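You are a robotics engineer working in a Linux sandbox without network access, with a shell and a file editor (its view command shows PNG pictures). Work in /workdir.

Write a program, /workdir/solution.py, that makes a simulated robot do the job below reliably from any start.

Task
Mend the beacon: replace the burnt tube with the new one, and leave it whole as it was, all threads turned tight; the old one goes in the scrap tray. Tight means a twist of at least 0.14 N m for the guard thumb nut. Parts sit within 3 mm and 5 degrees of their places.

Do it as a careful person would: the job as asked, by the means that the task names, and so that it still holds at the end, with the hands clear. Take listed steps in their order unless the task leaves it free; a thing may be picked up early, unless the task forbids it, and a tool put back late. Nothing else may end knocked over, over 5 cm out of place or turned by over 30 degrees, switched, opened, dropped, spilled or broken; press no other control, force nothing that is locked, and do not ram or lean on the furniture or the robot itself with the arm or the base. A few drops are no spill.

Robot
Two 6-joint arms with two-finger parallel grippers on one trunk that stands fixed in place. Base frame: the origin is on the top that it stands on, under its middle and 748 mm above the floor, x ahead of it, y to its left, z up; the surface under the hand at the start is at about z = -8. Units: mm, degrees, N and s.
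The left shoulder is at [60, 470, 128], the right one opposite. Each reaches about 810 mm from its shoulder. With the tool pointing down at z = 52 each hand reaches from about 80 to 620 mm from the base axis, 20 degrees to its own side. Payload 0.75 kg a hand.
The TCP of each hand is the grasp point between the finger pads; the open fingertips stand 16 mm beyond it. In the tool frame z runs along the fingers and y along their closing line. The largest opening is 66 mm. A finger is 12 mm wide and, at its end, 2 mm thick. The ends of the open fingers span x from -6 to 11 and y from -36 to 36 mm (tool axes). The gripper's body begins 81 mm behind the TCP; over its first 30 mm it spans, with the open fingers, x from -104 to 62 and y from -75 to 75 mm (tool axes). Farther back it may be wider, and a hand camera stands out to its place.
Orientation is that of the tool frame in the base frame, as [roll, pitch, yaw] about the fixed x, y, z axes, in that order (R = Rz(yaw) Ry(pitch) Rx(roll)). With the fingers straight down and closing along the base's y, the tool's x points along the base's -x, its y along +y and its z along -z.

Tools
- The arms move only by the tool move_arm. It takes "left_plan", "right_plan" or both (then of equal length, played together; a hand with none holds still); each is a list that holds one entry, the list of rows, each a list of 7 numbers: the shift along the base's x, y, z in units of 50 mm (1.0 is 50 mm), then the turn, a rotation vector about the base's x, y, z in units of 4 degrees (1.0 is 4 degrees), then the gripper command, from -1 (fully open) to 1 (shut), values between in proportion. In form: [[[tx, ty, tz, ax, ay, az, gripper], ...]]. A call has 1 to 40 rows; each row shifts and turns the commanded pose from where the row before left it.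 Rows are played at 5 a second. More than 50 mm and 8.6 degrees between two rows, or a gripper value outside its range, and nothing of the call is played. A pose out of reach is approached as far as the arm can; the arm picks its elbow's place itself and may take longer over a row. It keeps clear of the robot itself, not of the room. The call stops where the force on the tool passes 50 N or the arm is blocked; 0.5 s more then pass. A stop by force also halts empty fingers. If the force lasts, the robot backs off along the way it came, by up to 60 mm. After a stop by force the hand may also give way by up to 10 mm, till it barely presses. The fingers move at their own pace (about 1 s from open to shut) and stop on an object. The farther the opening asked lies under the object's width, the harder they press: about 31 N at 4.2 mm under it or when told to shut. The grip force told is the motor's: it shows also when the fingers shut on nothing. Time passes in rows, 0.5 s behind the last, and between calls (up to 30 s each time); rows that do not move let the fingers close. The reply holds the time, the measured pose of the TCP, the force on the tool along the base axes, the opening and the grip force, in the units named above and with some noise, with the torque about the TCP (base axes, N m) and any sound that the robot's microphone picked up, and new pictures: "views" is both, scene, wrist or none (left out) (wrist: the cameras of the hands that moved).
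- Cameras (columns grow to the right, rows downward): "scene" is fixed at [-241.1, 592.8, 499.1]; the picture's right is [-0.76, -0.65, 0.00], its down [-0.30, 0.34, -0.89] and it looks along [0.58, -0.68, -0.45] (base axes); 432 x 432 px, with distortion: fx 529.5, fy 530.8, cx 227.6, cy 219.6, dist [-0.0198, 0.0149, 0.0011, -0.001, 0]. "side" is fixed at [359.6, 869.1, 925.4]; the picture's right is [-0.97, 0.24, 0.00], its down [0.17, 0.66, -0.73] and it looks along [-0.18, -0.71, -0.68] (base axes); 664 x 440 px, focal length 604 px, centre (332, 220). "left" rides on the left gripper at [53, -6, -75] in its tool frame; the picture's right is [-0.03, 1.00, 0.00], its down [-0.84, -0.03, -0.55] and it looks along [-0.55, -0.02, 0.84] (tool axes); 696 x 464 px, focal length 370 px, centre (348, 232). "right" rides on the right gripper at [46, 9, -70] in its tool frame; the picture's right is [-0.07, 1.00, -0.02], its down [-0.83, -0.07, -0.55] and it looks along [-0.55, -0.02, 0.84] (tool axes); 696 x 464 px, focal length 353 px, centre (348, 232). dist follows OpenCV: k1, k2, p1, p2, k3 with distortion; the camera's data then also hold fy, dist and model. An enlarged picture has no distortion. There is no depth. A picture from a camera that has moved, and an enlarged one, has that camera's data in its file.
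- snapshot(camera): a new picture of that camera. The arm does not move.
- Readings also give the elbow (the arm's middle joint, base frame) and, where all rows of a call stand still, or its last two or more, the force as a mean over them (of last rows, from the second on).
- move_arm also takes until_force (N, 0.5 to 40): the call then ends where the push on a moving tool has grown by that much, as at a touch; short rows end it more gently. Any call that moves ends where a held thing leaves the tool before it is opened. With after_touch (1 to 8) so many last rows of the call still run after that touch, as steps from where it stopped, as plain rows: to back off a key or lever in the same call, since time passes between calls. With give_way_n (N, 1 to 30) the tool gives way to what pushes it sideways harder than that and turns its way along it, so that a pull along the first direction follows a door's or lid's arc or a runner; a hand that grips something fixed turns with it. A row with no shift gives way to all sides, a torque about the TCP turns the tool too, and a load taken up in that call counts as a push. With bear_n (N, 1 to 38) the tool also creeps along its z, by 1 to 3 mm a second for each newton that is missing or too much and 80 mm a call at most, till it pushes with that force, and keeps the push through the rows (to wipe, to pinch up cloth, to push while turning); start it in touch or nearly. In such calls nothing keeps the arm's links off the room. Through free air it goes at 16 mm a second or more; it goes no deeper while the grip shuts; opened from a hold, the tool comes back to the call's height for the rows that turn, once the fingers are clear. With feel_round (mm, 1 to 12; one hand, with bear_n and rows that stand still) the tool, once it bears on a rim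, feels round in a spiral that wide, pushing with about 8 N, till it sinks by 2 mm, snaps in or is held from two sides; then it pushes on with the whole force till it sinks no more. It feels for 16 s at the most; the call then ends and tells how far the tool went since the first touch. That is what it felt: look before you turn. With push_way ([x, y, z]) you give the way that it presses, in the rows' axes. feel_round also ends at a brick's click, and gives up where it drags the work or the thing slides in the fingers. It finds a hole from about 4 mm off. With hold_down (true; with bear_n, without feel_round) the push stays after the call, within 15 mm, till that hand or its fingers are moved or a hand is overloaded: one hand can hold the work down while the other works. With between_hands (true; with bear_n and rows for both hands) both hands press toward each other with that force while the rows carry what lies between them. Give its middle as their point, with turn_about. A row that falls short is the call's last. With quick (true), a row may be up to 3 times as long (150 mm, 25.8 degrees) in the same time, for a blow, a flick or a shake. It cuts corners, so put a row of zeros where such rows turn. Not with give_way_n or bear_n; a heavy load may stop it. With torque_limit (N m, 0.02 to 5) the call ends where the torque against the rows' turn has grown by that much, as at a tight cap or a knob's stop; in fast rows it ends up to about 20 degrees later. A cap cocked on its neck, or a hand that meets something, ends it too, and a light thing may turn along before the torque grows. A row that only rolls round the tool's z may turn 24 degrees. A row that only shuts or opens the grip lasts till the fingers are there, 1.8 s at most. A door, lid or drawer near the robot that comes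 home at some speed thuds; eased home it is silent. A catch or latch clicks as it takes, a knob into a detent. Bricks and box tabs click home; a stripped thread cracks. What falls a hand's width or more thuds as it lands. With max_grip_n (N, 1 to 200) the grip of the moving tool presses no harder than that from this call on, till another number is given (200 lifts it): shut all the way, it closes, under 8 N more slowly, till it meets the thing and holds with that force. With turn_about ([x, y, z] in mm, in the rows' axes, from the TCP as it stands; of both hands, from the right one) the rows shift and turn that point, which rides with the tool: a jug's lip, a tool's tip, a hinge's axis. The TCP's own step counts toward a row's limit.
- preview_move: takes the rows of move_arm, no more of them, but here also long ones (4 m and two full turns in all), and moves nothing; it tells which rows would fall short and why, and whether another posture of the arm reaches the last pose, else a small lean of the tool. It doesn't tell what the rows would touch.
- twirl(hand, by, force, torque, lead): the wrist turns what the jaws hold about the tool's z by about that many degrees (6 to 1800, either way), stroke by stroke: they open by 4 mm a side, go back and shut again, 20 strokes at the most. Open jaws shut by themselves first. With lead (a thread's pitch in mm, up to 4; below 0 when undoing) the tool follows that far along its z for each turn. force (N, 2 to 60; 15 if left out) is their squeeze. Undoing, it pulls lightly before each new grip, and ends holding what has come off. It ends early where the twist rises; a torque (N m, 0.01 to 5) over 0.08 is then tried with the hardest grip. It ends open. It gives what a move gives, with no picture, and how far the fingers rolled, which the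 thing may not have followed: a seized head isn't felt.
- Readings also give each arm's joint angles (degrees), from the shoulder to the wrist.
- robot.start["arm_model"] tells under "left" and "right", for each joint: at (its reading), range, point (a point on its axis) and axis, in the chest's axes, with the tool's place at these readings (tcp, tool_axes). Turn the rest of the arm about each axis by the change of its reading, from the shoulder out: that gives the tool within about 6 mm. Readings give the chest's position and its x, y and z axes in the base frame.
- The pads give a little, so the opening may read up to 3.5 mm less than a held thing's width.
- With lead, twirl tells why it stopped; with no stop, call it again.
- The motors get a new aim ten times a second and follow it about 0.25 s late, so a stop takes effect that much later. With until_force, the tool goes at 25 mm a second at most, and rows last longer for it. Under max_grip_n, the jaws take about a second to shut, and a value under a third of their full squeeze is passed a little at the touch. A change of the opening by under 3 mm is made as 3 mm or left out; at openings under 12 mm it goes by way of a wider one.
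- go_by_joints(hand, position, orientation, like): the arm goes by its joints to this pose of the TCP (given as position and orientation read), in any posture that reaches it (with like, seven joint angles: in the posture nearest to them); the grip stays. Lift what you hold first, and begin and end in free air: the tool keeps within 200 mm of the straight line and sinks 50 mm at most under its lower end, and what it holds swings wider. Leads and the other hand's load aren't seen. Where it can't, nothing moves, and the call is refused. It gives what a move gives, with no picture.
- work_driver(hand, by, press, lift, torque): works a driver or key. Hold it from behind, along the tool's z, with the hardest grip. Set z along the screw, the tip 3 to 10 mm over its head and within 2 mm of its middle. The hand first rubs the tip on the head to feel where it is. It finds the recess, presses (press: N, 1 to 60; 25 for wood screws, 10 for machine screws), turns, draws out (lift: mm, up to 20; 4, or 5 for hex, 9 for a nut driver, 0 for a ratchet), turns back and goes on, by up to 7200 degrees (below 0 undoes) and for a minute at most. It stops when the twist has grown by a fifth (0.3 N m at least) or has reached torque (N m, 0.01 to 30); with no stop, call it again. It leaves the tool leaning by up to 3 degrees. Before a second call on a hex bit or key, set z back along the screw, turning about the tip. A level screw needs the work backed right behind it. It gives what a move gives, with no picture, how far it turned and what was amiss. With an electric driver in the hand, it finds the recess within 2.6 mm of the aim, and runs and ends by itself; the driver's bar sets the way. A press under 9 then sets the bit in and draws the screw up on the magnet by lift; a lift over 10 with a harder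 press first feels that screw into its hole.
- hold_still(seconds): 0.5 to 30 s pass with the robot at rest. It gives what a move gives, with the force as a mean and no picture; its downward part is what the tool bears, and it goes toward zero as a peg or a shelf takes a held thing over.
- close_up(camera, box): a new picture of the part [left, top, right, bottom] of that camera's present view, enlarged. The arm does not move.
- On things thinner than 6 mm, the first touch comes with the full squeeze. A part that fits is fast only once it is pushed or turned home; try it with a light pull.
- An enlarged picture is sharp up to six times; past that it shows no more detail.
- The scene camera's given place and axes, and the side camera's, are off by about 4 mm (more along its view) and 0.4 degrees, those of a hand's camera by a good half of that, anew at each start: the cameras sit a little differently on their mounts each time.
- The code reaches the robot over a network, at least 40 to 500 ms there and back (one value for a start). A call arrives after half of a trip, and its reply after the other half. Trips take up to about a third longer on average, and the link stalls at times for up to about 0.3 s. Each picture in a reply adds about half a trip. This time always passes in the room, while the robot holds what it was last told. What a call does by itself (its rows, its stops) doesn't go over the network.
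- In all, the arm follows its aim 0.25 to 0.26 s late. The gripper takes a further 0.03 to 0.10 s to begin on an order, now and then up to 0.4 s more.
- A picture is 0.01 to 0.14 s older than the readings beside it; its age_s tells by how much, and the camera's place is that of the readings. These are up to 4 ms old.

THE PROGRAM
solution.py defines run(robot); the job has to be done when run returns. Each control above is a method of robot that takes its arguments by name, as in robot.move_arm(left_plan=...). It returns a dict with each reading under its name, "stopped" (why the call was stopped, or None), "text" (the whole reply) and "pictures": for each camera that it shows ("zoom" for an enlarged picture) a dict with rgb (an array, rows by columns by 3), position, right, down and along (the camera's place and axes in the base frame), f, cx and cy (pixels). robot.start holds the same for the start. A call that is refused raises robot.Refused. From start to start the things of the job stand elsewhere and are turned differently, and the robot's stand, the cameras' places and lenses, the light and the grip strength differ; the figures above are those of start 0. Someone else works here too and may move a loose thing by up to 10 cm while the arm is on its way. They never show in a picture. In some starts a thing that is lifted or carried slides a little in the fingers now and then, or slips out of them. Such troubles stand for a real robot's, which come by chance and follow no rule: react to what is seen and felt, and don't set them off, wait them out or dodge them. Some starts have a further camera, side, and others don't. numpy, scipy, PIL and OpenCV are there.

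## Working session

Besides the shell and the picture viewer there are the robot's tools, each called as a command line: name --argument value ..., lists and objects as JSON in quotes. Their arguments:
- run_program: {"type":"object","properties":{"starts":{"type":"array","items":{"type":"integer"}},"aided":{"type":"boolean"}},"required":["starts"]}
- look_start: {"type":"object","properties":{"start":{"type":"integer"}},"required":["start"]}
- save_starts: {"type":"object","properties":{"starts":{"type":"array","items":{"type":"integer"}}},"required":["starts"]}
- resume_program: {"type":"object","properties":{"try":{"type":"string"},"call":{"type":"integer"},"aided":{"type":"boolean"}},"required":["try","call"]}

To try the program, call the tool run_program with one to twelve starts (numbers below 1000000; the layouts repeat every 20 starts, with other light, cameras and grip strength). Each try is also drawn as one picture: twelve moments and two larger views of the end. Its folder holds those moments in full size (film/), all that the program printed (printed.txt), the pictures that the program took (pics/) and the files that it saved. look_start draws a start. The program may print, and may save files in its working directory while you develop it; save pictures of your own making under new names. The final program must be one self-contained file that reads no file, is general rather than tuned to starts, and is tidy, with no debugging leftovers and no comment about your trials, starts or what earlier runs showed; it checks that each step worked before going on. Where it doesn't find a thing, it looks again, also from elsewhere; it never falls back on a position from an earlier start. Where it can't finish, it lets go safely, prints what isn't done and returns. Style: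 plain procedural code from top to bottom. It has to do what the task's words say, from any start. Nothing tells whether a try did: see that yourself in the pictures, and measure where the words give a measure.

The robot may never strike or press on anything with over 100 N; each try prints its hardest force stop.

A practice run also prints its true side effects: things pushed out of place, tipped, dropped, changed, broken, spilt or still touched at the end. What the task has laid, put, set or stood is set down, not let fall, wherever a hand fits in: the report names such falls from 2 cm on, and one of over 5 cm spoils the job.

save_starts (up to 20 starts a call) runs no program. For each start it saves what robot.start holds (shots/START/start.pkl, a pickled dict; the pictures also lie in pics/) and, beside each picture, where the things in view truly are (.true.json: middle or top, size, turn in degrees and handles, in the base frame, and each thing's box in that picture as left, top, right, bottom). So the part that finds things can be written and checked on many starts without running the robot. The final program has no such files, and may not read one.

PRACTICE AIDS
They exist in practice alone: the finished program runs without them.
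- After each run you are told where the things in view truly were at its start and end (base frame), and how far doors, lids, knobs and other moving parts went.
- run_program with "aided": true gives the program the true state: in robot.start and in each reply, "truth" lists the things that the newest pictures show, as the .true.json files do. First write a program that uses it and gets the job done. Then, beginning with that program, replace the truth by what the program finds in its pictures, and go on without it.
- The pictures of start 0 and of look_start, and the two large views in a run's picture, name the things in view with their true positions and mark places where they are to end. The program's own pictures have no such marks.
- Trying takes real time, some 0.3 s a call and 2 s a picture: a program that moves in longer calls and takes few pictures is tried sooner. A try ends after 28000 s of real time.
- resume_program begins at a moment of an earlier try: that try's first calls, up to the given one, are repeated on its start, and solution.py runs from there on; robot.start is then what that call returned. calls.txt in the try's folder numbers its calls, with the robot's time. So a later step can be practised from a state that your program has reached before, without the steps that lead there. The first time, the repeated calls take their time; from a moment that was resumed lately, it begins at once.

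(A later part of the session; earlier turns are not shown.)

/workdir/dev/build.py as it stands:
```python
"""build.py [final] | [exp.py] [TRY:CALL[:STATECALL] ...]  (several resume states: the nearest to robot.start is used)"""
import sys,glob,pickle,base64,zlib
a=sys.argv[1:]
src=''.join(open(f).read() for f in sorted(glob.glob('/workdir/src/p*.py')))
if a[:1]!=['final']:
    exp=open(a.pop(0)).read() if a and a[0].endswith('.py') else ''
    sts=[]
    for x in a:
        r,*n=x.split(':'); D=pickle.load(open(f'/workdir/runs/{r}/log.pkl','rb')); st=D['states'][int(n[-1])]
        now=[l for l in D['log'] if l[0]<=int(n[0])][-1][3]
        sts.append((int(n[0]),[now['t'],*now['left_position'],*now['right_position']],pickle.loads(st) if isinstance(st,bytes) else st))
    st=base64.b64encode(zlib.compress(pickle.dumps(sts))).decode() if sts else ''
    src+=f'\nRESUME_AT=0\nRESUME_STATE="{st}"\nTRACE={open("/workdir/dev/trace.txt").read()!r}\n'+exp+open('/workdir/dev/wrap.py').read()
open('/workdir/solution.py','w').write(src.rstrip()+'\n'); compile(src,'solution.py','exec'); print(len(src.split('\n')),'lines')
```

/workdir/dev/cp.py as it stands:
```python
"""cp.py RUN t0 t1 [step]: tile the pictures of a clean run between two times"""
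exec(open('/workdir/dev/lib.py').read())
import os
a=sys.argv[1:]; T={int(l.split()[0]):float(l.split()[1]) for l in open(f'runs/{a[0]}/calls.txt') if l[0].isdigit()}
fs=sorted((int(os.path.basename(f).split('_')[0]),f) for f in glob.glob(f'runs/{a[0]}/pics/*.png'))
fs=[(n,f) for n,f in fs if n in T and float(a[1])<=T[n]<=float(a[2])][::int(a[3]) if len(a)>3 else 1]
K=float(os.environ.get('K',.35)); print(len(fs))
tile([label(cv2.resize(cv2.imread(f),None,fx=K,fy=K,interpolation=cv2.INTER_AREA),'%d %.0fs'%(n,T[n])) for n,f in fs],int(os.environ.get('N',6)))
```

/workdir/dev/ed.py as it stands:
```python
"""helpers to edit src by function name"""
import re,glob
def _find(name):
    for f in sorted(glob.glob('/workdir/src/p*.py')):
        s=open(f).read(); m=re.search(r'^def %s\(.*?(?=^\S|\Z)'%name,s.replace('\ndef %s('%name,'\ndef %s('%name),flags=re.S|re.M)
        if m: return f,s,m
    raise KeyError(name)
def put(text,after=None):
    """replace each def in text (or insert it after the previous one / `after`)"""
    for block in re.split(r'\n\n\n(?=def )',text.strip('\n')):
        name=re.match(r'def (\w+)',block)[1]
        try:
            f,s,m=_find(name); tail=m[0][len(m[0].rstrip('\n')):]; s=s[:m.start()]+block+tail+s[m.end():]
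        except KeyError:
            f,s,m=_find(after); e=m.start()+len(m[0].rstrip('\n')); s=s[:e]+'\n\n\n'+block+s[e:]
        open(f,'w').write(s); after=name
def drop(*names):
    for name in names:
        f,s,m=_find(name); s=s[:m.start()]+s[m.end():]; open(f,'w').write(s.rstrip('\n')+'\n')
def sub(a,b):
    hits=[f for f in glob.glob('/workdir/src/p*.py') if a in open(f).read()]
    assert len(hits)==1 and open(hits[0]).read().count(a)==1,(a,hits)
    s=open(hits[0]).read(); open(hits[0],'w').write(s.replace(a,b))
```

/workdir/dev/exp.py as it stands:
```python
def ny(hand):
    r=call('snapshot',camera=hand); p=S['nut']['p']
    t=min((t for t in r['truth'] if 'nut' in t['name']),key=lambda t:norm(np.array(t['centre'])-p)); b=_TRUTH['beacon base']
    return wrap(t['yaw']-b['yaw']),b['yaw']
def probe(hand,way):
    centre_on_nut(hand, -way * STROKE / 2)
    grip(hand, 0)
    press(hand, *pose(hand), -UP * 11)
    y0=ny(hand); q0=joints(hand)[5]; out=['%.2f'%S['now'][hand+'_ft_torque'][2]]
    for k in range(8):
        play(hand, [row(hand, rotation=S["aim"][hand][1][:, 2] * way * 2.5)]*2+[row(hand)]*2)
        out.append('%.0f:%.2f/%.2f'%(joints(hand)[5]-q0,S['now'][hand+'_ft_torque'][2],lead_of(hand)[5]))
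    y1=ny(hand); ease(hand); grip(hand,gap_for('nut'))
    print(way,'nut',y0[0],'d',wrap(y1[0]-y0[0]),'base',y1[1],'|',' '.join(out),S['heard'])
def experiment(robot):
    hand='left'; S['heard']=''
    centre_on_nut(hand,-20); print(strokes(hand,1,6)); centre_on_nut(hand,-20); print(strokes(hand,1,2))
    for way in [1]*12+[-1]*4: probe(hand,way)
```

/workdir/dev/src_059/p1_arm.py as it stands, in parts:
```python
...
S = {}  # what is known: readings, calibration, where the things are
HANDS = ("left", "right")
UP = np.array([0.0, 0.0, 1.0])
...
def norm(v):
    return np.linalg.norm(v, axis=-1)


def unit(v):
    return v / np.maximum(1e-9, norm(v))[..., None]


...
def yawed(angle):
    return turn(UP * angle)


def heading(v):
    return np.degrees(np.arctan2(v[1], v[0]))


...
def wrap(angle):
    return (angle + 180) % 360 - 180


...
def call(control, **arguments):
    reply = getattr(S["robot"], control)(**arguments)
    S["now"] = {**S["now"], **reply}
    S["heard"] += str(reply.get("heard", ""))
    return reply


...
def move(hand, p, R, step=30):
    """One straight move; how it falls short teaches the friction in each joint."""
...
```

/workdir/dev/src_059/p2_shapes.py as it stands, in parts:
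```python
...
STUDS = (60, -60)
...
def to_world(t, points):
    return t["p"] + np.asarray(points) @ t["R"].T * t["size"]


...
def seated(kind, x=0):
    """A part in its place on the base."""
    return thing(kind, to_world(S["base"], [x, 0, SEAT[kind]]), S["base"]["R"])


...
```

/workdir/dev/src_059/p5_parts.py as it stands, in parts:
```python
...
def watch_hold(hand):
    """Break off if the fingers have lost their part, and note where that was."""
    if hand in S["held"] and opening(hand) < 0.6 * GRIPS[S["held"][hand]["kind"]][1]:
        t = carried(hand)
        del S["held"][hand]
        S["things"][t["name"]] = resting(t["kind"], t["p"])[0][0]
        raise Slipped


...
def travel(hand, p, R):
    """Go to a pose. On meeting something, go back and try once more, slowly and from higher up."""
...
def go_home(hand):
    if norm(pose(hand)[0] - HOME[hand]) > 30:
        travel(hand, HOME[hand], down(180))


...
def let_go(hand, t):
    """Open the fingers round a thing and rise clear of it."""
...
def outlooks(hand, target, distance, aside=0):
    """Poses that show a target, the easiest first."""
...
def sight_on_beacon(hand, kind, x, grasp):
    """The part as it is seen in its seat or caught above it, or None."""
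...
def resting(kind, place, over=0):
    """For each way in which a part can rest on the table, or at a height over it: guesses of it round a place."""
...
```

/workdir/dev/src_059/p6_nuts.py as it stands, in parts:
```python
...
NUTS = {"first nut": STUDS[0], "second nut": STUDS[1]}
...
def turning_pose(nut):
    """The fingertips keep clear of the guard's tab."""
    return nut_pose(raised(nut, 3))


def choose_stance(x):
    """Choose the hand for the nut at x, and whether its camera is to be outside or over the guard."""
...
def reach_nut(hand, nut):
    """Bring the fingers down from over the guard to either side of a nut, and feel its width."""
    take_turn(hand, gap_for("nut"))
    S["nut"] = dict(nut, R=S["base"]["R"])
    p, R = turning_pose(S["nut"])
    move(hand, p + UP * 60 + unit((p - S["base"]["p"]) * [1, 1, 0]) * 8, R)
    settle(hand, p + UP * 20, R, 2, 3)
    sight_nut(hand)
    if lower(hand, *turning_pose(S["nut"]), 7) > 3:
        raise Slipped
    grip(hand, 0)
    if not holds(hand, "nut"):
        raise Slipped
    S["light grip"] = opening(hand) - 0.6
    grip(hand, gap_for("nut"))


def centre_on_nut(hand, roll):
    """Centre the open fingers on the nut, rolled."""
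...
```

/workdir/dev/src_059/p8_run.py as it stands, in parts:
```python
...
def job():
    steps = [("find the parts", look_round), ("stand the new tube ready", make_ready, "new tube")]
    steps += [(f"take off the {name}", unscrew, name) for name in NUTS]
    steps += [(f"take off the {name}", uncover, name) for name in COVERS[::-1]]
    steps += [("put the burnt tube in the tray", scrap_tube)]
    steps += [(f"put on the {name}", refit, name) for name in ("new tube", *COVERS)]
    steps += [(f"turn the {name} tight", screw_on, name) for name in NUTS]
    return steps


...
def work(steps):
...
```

View /workdir/dev/t.png

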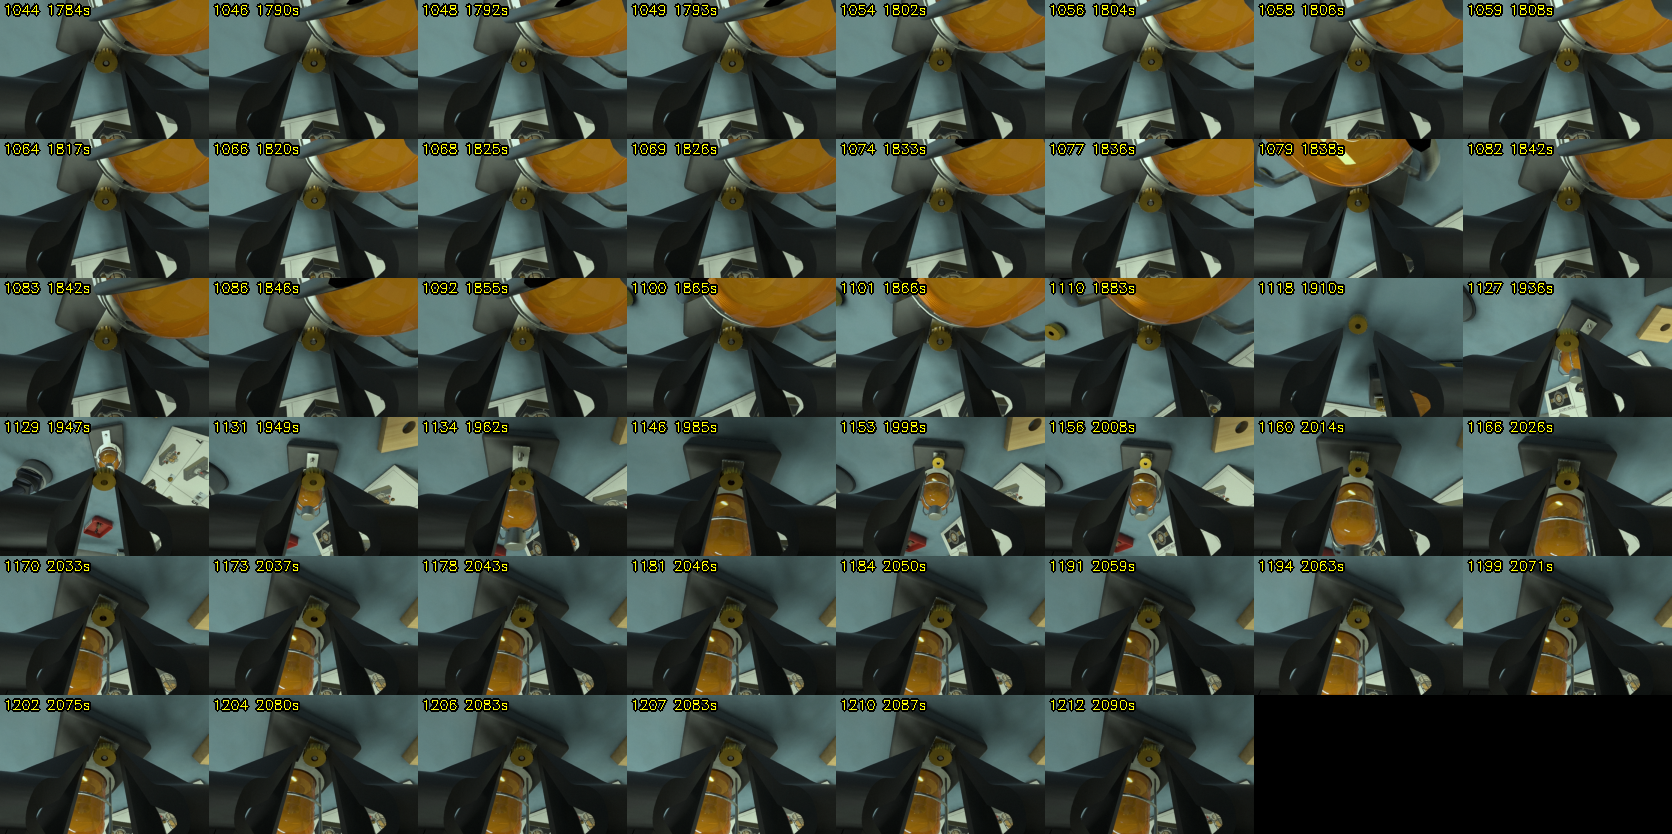

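```bash
cd /workdir; ls runs/059_start204/pics | grep png | sort -n | tail -3; tail -3 runs/059_start204/calls.txt; wc -l runs/059_start204/calls.txt; ls runs/059_start209/pics | grep png | sort -n | tail -3; tail -3 runs/059_start209/calls.txt; cat runs/059_start204/pics/1212_left.json | head -40
```

```text
1263_left.png
1264_left.png
1272_left.png
1211 2088.8 s move_arm
1212 2090.2 s move_arm
1213 2093.3 s move_arm
1213 runs/059_start204/calls.txt
1332_left.png
1333_left.png
1341_left.png
1283 1779.9 s move_arm
1284 1781.5 s move_arm
1285 1786.3 s move_arm
{"position": [114.8, 279.2, 126.8], "right": [0.5407, 0.8412, 0.005], "down": [0.6346, -0.4118, 0.6539], "along": [0.5522, -0.3504, -0.7565], "f": 348.2, "cx": 348.0, "cy": 232.0, "age_s": 0.02}
```

```bash
cd /workdir; K=0.3 N=8 python dev/cp.py 059_start209 640 1000
```

```text
46
```

View /workdir/dev/t.png

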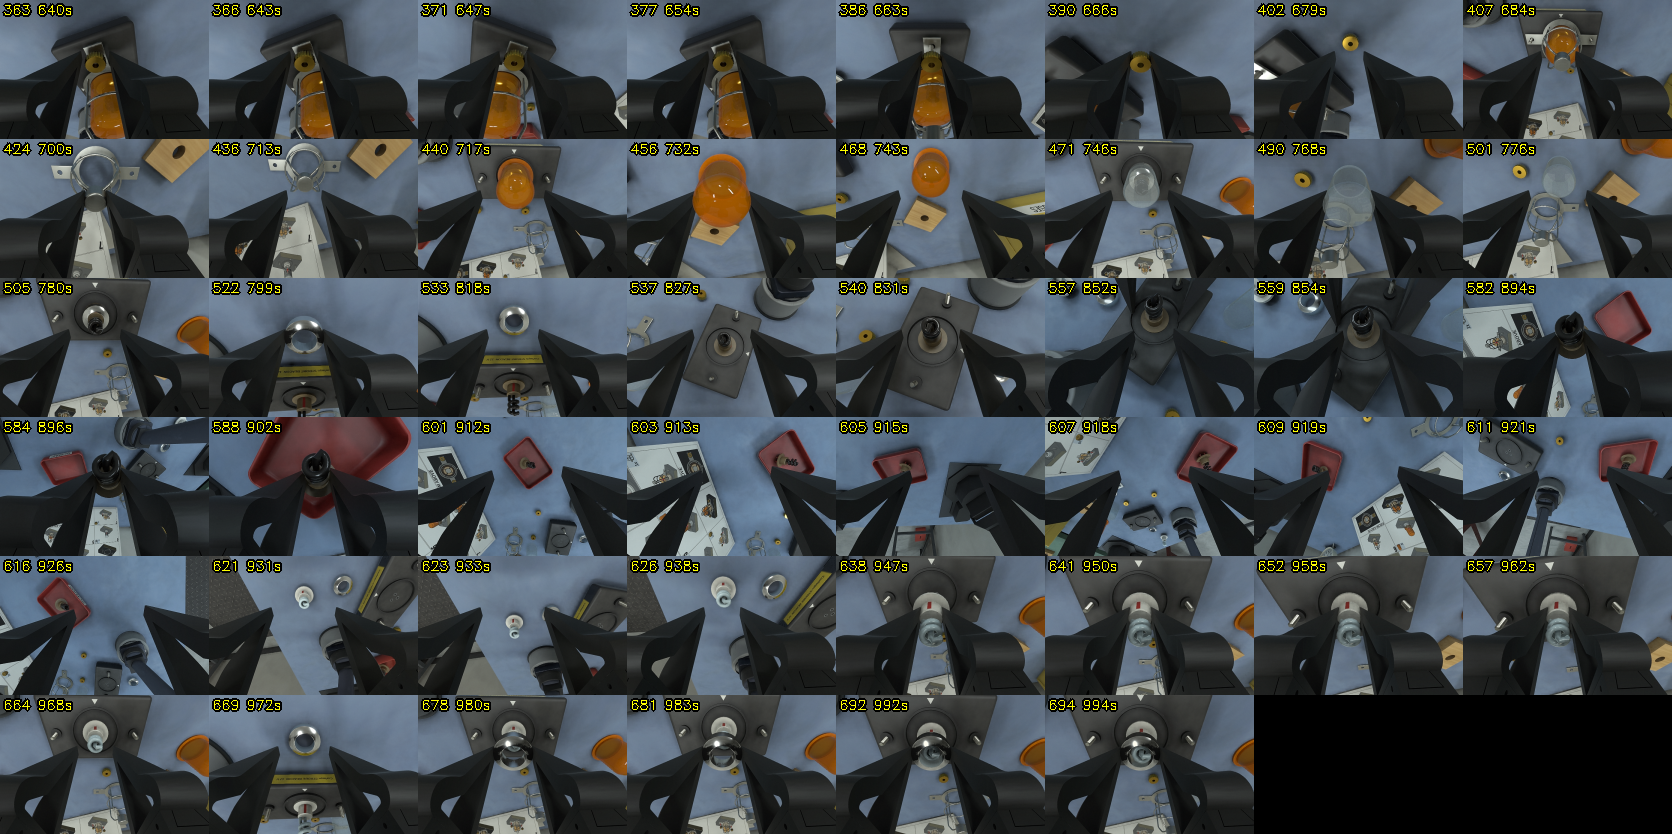

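```bash
cd /workdir; K=0.3 N=8 python dev/cp.py 059_start209 1000 1330
```

```text
28
```

View /workdir/dev/t.png

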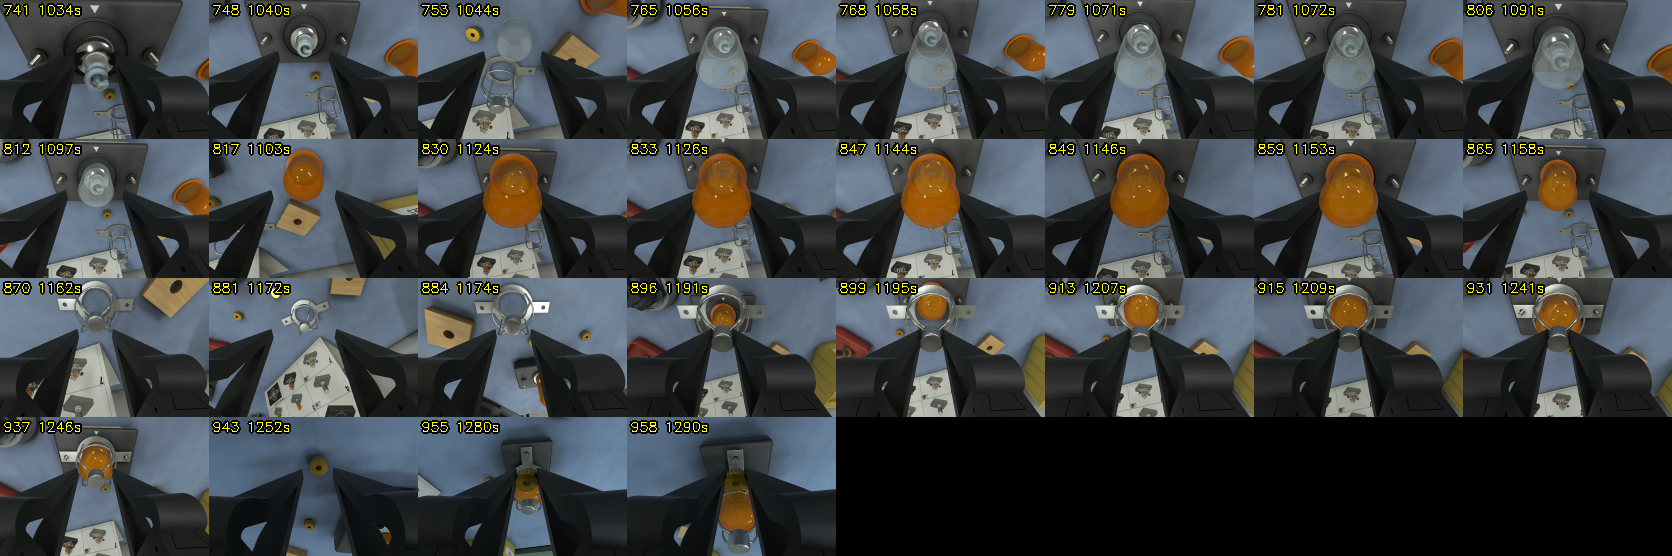

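```bash
cd /workdir; cat dev/basemove.py; cat dev/tight.py; cat dev/trace.txt; sed -n '/^def play/,$p' src/p1_arm.py
```

```text
"""basemove.py PREFIX: when the base moved"""
exec(open('/workdir/dev/lib.py').read())
import re
for pre in sys.argv[1:]:
  for r in sorted(glob.glob('/workdir/runs/%s*'%pre)):
    D=pickle.load(open(r+'/log.pkl','rb')); last=None; out=[]
    marks=[(int(m[1]),m[2]) for m in re.finditer(r'\[(\d+) \S+ MARK (\w+\(.{0,16})',open(r+'/say.txt').read())]
    for n,c,k,rep in D['log']:
        if c!='snapshot': continue
        for t in rep.get('truth') or []:
            if t['name']=='beacon base':
                x=np.r_[t['centre'][:2],t['yaw']]
                if last is not None and (norm((x-last[1])[:2])>7 or abs(wrap(x[2]-last[1][2]))>7): out.append('%d-%d %s %s'%(last[0],n,wrap(x-last[1]).astype(int),[m for a,m in marks if a<n][-1][:14]))
                last=n,x
    print(r.split('/')[-1],'; '.join(out))

def ny(hand):
    r=call('snapshot',camera=hand); p=S['nut']['p']
    n=[t for t in r['truth'] if 'nut' in t['name']]; b=_TRUTH['beacon base']
    t=min(n,key=lambda t:norm(np.array(t['centre'])-p))
    return wrap(t['yaw']-b['yaw']),b['yaw']
def tighten(hand):
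    out=[]
    for w in (-1,1):
        play(hand,[row(hand,rotation=S["aim"][hand][1][:,2]*w*2.5)]*2); out.append('%.2f'%S['now'][hand+'_ft_torque'][2])
    y0=ny(hand); b0=y0[1]
    for k in range(10):
        tw=wrench(hand,1,angle=20); y=ny(hand)
        out.append('%d/%.2f'%(-wrap(y[0]-y0[0]),tw)); y0=y
        if abs(wrap(y[1]-b0))>15: break
    print('T',' '.join(out),'base',wrap(y[1]-b0),S['heard'][-30:])
look_round* stand_up* pick_up look_closely find_tray take_off* pull_tube* scrap_tube* put_on* screw_on* turn_tight* turn_off spin sight_on_beacon sink find lift_nut wrench push_home find_base choose_stance
 tug unwedge tighten
def play(hand, rows, **options):
    """Play rows and keep track of the motors' aim; tell why the rows were stopped, if they were."""
    for i in range(0, len(rows), 40):
        reply = call("move_arm", **{hand + "_plan": [rows[i:i + 40]]}, **options)
        p, R = S["aim"][hand]
        for played in np.array(rows[i:i + 40]):
            p, R = p + 50 * played[:3], turn(4 * played[3:6]) @ R
        stopped = reply["stopped"] or "out of reach" * ("out of reach" in reply["text"])
        S["aim"][hand] = p, R
        for arm in HANDS if reply["stopped"] else [hand] * bool(stopped):  # its motors now aim at where it is
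            mend_aim(arm, S["play"][arm].mean(0))
        watch_hold(hand)
        if stopped:
            return stopped
    return ""


def collided(stopped):
    return bool(stopped) and "left the tool" not in stopped and "out of reach" not in stopped


def grip(hand, width, force=200):
    S["width"][hand] = min(width, 66)
    play(hand, [row(hand)] * 2, max_grip_n=force)


def plan_rows(hand, goal, step, push=0):
    """Rows that lead straight to the joint angles goal, and the lead against friction at their end.

    push: how much farther the motors are to aim in order to bear on something.
    """
    start, bounds = joints(hand), S["play"][hand]
    first, last = chain(hand, start)[0], chain(hand, goal)[0]
    excess = lead_of(hand)
    pushed = excess - np.clip(excess, *bounds)
    span = max(norm(last - first), norm(chain(hand, goal + push)[0] - chain(hand, start + pushed)[0]))
    count = int(span / step) + 1
    while True:
        rows, (p, R), q, lead = [], S["aim"][hand], start, excess - pushed
        for share in np.arange(1, count + 1) / count:
            next_q = solve(hand, first + (last - first) * share, chain(hand, start + (goal - start) * share)[1])
            q, lead = next_q, np.clip(lead + 12 * (wrap(next_q - q) + push), *bounds)
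            aim = chain(hand, q + sag(hand, q) + lead + pushed + (push - pushed) * share)
            rows.append(row(hand, aim[0] - p, turn_vector(aim[1] @ R.T)))
            p, R = aim[:2]
        sizes = np.maximum(norm(np.array(rows)[:, :3]) / 0.98, norm(np.array(rows)[:, 3:6]) / 2.1)
        if sizes.max() < 1 or count > 200:
            return rows + [row(hand)] * int(sizes[-1] > 0.3), lead
        count = max(count + 1, int(count * np.median(sizes)))


def move(hand, p, R, step=30):
    """One straight move; how it falls short teaches the friction in each joint."""
    goal = joints_for(hand, p - overreach(hand, p, R), R)
    rows, lead = plan_rows(hand, goal, step)
    stopped = play(hand, rows)
    if not stopped:
        used = S["play"][hand] == lead
        learnt = S["play"][hand] + (used + 0.4 * used[::-1]) * wrap(goal - joints(hand))
        low, high = np.clip(learnt, PLAY - PLAY[1] - 0.5, PLAY + PLAY[1] + 0.5)
        S["play"][hand] = np.array([np.minimum(low, high - 0.05), np.maximum(high, low + 0.05)])
    return stopped


def working_point(hand):
    """The point of the tool frame that has to be exact: the fingertips or the foot of their load."""
    return S["held"][hand]["p"] if hand in S["held"] else TIP


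def miss(hand, p, R):
    at, now_R = pose(hand)
    return at - p + (now_R - R) @ working_point(hand)


def by_wrist(hand, p, R, most=2, way=UP):
    """The pose, tipped a little so that the wrist alone makes up for a small sideways miss."""
    (at, now_R), point, wrist = pose(hand), working_point(hand), -UP * WRIST_TO_TCP
    aside = at - p + (now_R - R) @ wrist
    aside -= way * (aside @ way)
    lever = R @ (wrist - point)
    tipped = turn(np.degrees(np.cross(lever, aside * (norm(aside) < most))) / (lever @ lever)) @ R
    return p + (R - tipped) @ point, tipped


def settle(hand, p, R, within=0.6, tries=6):
    """Move until the hand rests sideways within a tolerance of a pose."""
    for _ in range(tries):
        off = miss(hand, p, R)
        level = abs(off[2]) < max(1.5, 2.5 * within)
        if level and norm(off[:2]) < within and norm(turn_vector(R @ pose(hand)[1].T)) < 1.2:
            return
        move(hand, *by_wrist(hand, p + UP * off[2] * level, R))


def lower(hand, p, R, step=5, way=-UP):
    """Creep along a line to p. Tell how far short the hand stayed on meeting something."""
    short, stalls, free = -miss(hand, p, R) @ way, 0, S["play"][hand]
    while short > 0.6 and stalls < 2:
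        stride = min(step, short)
        stopped = move(hand, *by_wrist(hand, p - way * (short - stride), R, 5, way))
        left = -miss(hand, p, R) @ way
        stalls = 2 if collided(stopped) else stalls + 1 if short - left < 0.25 * stride else 0
        if short - left > 0.8 * stride:
            free = S["play"][hand]
        short = left
    S["play"][hand] = free
    return short


def press(hand, p, R, force, step=6):
    """Keep a pose against something while the fingertips bear on it with a force."""
    goal = joints_for(hand, p, R)
    at, now_R, axes, pivots = chain(hand, goal)
    push = np.cross(axes, at + now_R @ TIP - pivots) @ force / 1000 / STIFFNESS
    push /= max(1, abs(push).max() / MOST_PUSH)
    return play(hand, plan_rows(hand, goal, step, push)[0] + [row(hand)])


def ease(hand):
    """Take back the push that the motors have built up."""
    (p, R), (slack_p, slack_R) = S["aim"][hand], aim_with(hand, S["play"][hand].mean(0))
    shift, rotation = slack_p - p, turn_vector(slack_R @ R.T)
    count = int(norm(shift) / 10 + norm(rotation) / 5) + 1
    play(hand, [row(hand, shift / count, rotation / count)] * count)


def rise(hand, by, step=30):
    p, R = pose(hand)
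    move(hand, p + UP * by, R, step)
```

```bash
cd /workdir; timeout 550 python dev/basemove.py 050 051 053 058 2>&1 | cut -c1-330
```

```text
050_start81 1316-1325 [ 6  6 12] turn_tight(rig
050_start82 
050_start83 906-910 [ 2 10 -3] turn_tight(rig
050_start84 
050_start85 
050_start86 239-248 [3 7 1] take_off(left ; 942-946 [ 20  -1 -19] turn_tight(rig; 977-985 [ 13 -12 -16] turn_tight(rig
050_start88 
050_start91 
050_start93 1058-1066 [-9  8 13] turn_tight(lef
050_start94 
050_start97 1237-1247 [21  6 19] turn_tight(lef
050_start98 
051_start101 
051_start103 
051_start104 
051_start107 
051_start109 
051_start110 
051_start112 
051_start115 1036-1044 [ 7  1 -9] turn_tight(rig
051_start116 
051_start118 
051_start119 
051_start82 472-518 [ 5 17 -1] pull_tube()
053_start121 
053_start122 
053_start123 
053_start124 
053_start125 
053_start126 
053_start127 
053_start128 947-952 [ 12  -8 -17] turn_tight(lef; 1085-1089 [-10  21 -23] turn_tight(lef
053_start129 1065-1073 [-10   3   8] turn_tight(rig; 1109-1118 [-18   4  20] turn_tight(rig; 1138-1145 [ 13   1 -16] turn_tight(rig
053_start130 1022-1032 [-9  1 10] turn_tight(lef
053_start131 
053_start132 
058_start171 1016-1018 [ 2  8 -8] turn_tight(lef; 1047-1055 [-2 -6  8] turn_tight(lef; 1320-1329 [ 0 12 13] turn_tight(lef
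058_start172 
058_start173 
058_start174 
058_start175 
058_start176 
058_start177 
058_start178 283-291 [-12 -14 -22] take_off(left ; 291-296 [ 5 -9 -2] take_off(left ; 1376-1385 [-11   0 -13] turn_tight(lef
058_start179 
058_start182 
058_start186 1094-1104 [-15   2  18] turn_tight(rig
058_start188 
```

```bash
cd /workdir; python - <<'E'
import sys; sys.path.insert(0,'dev')
from ed import *
sub('''        S["things"][t["name"]] = resting(t["kind"], t["p"])[0][0]
        raise Slipped''','''        S["things"][t["name"]] = dict(resting(t["kind"], t["p"])[0][0], R=yawed(heading(t["R"][:, 0])))
        raise Slipped''')
sub('''    S["nut"] = dict(nut, R=S["base"]["R"])
    p, R = turning_pose(S["nut"])
    move(hand, p + UP * 60''','''    S.setdefault("untouched base", S["base"])
    S["nut"] = dict(nut, R=S["base"]["R"])
    p, R = turning_pose(S["nut"])
    move(hand, p + UP * 60''')
put('''
def drift(x):
    """How far the base's end at x has slid sideways during the work."""
    across = S["base"]["R"][:, 1]
    return across * ((to_world(S["base"], [x, 0, 0]) - to_world(S["untouched base"], [x, 0, 0])) @ across)


def push_back():
    """Slide the beacon back to its place, end by end, with an open finger against a nut so as not to twist it."""
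    for _ in range(4):
        x = max(STUDS, key=lambda x: norm(drift(x)))
        if norm(drift(x)) < 20:
            return
        hand = choose_stance(x)
        reach_nut(hand, sight_on_beacon(hand, "nut", x, nut_pose) or seated("nut", x))
        for _ in range(8):
            if norm(drift(x)) > 6:
                way, stride = -unit(drift(x)), min(15, norm(drift(x)))
                p, R = turning_pose(S["nut"])
                move(hand, p + way * (stride + 4.5), R, 5)
                S["nut"] = dict(S["nut"], p=S["nut"]["p"] + way * stride)
                centre_on_nut(hand, 0)
        let_go(hand, S["nut"])
    raise RuntimeError("the beacon could not be pushed back")
''',after='screw_on')
sub('''    steps += [(f"turn the {name} tight", screw_on, name) for name in NUTS]
    return steps''','''    steps += [(f"turn the {name} tight", screw_on, name) for name in NUTS]
    return steps + [("leave the beacon in its place", push_back)]''')
E
grep -n "def to_world" -A4 src/*.py; cat > dev/push.py <<'E'
def rel():
    for h in HANDS: go_home(h)
    call('snapshot',camera='scene'); travel(S['main'],*outlooks(S['main'],S['base']['p'],300)[0]); r=call('snapshot',camera=S['main']); b=_TRUTH['beacon base']
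    n=sorted([t for t in r['truth'] if 'nut' in t['name']],key=lambda t:t['centre'][1])
    return np.r_[b['centre'][:2],b['yaw']],[int(wrap(t['yaw']-b['yaw'])) for t in n]
def shift():
    g=np.random.RandomState(int(abs(S['base']['p'][0])*100)); x=g.choice([-60,60]); a=g.choice([-45,45,30,-30]); b=S['base']; c=to_world(b,[x,0,0])
    S['untouched base']=dict(b,p=c+yawed(a)@(b['p']-c),R=yawed(a)@b['R'])
    r0=rel(); t0=S['now']['t']; push_back(); t1=S['now']['t']; r1=rel()
    print('want',(S['untouched base']['p']-b['p'])[:2].round(),a,'got',wrap(r1[0]-r0[0]),'nuts',r0[1],r1[1],'time %d'%(t1-t0))
def job(): return [('look',look_round),('shift',shift)]
E
python dev/build.py dev/push.py
```

```text
src/p2_shapes.py:113:def to_world(t, points):
src/p2_shapes.py-114-    return t["p"] + np.asarray(points) @ t["R"].T * t["size"]
src/p2_shapes.py-115-
src/p2_shapes.py-116-
src/p2_shapes.py-117-def to_local(t, points):
2325 lines
```

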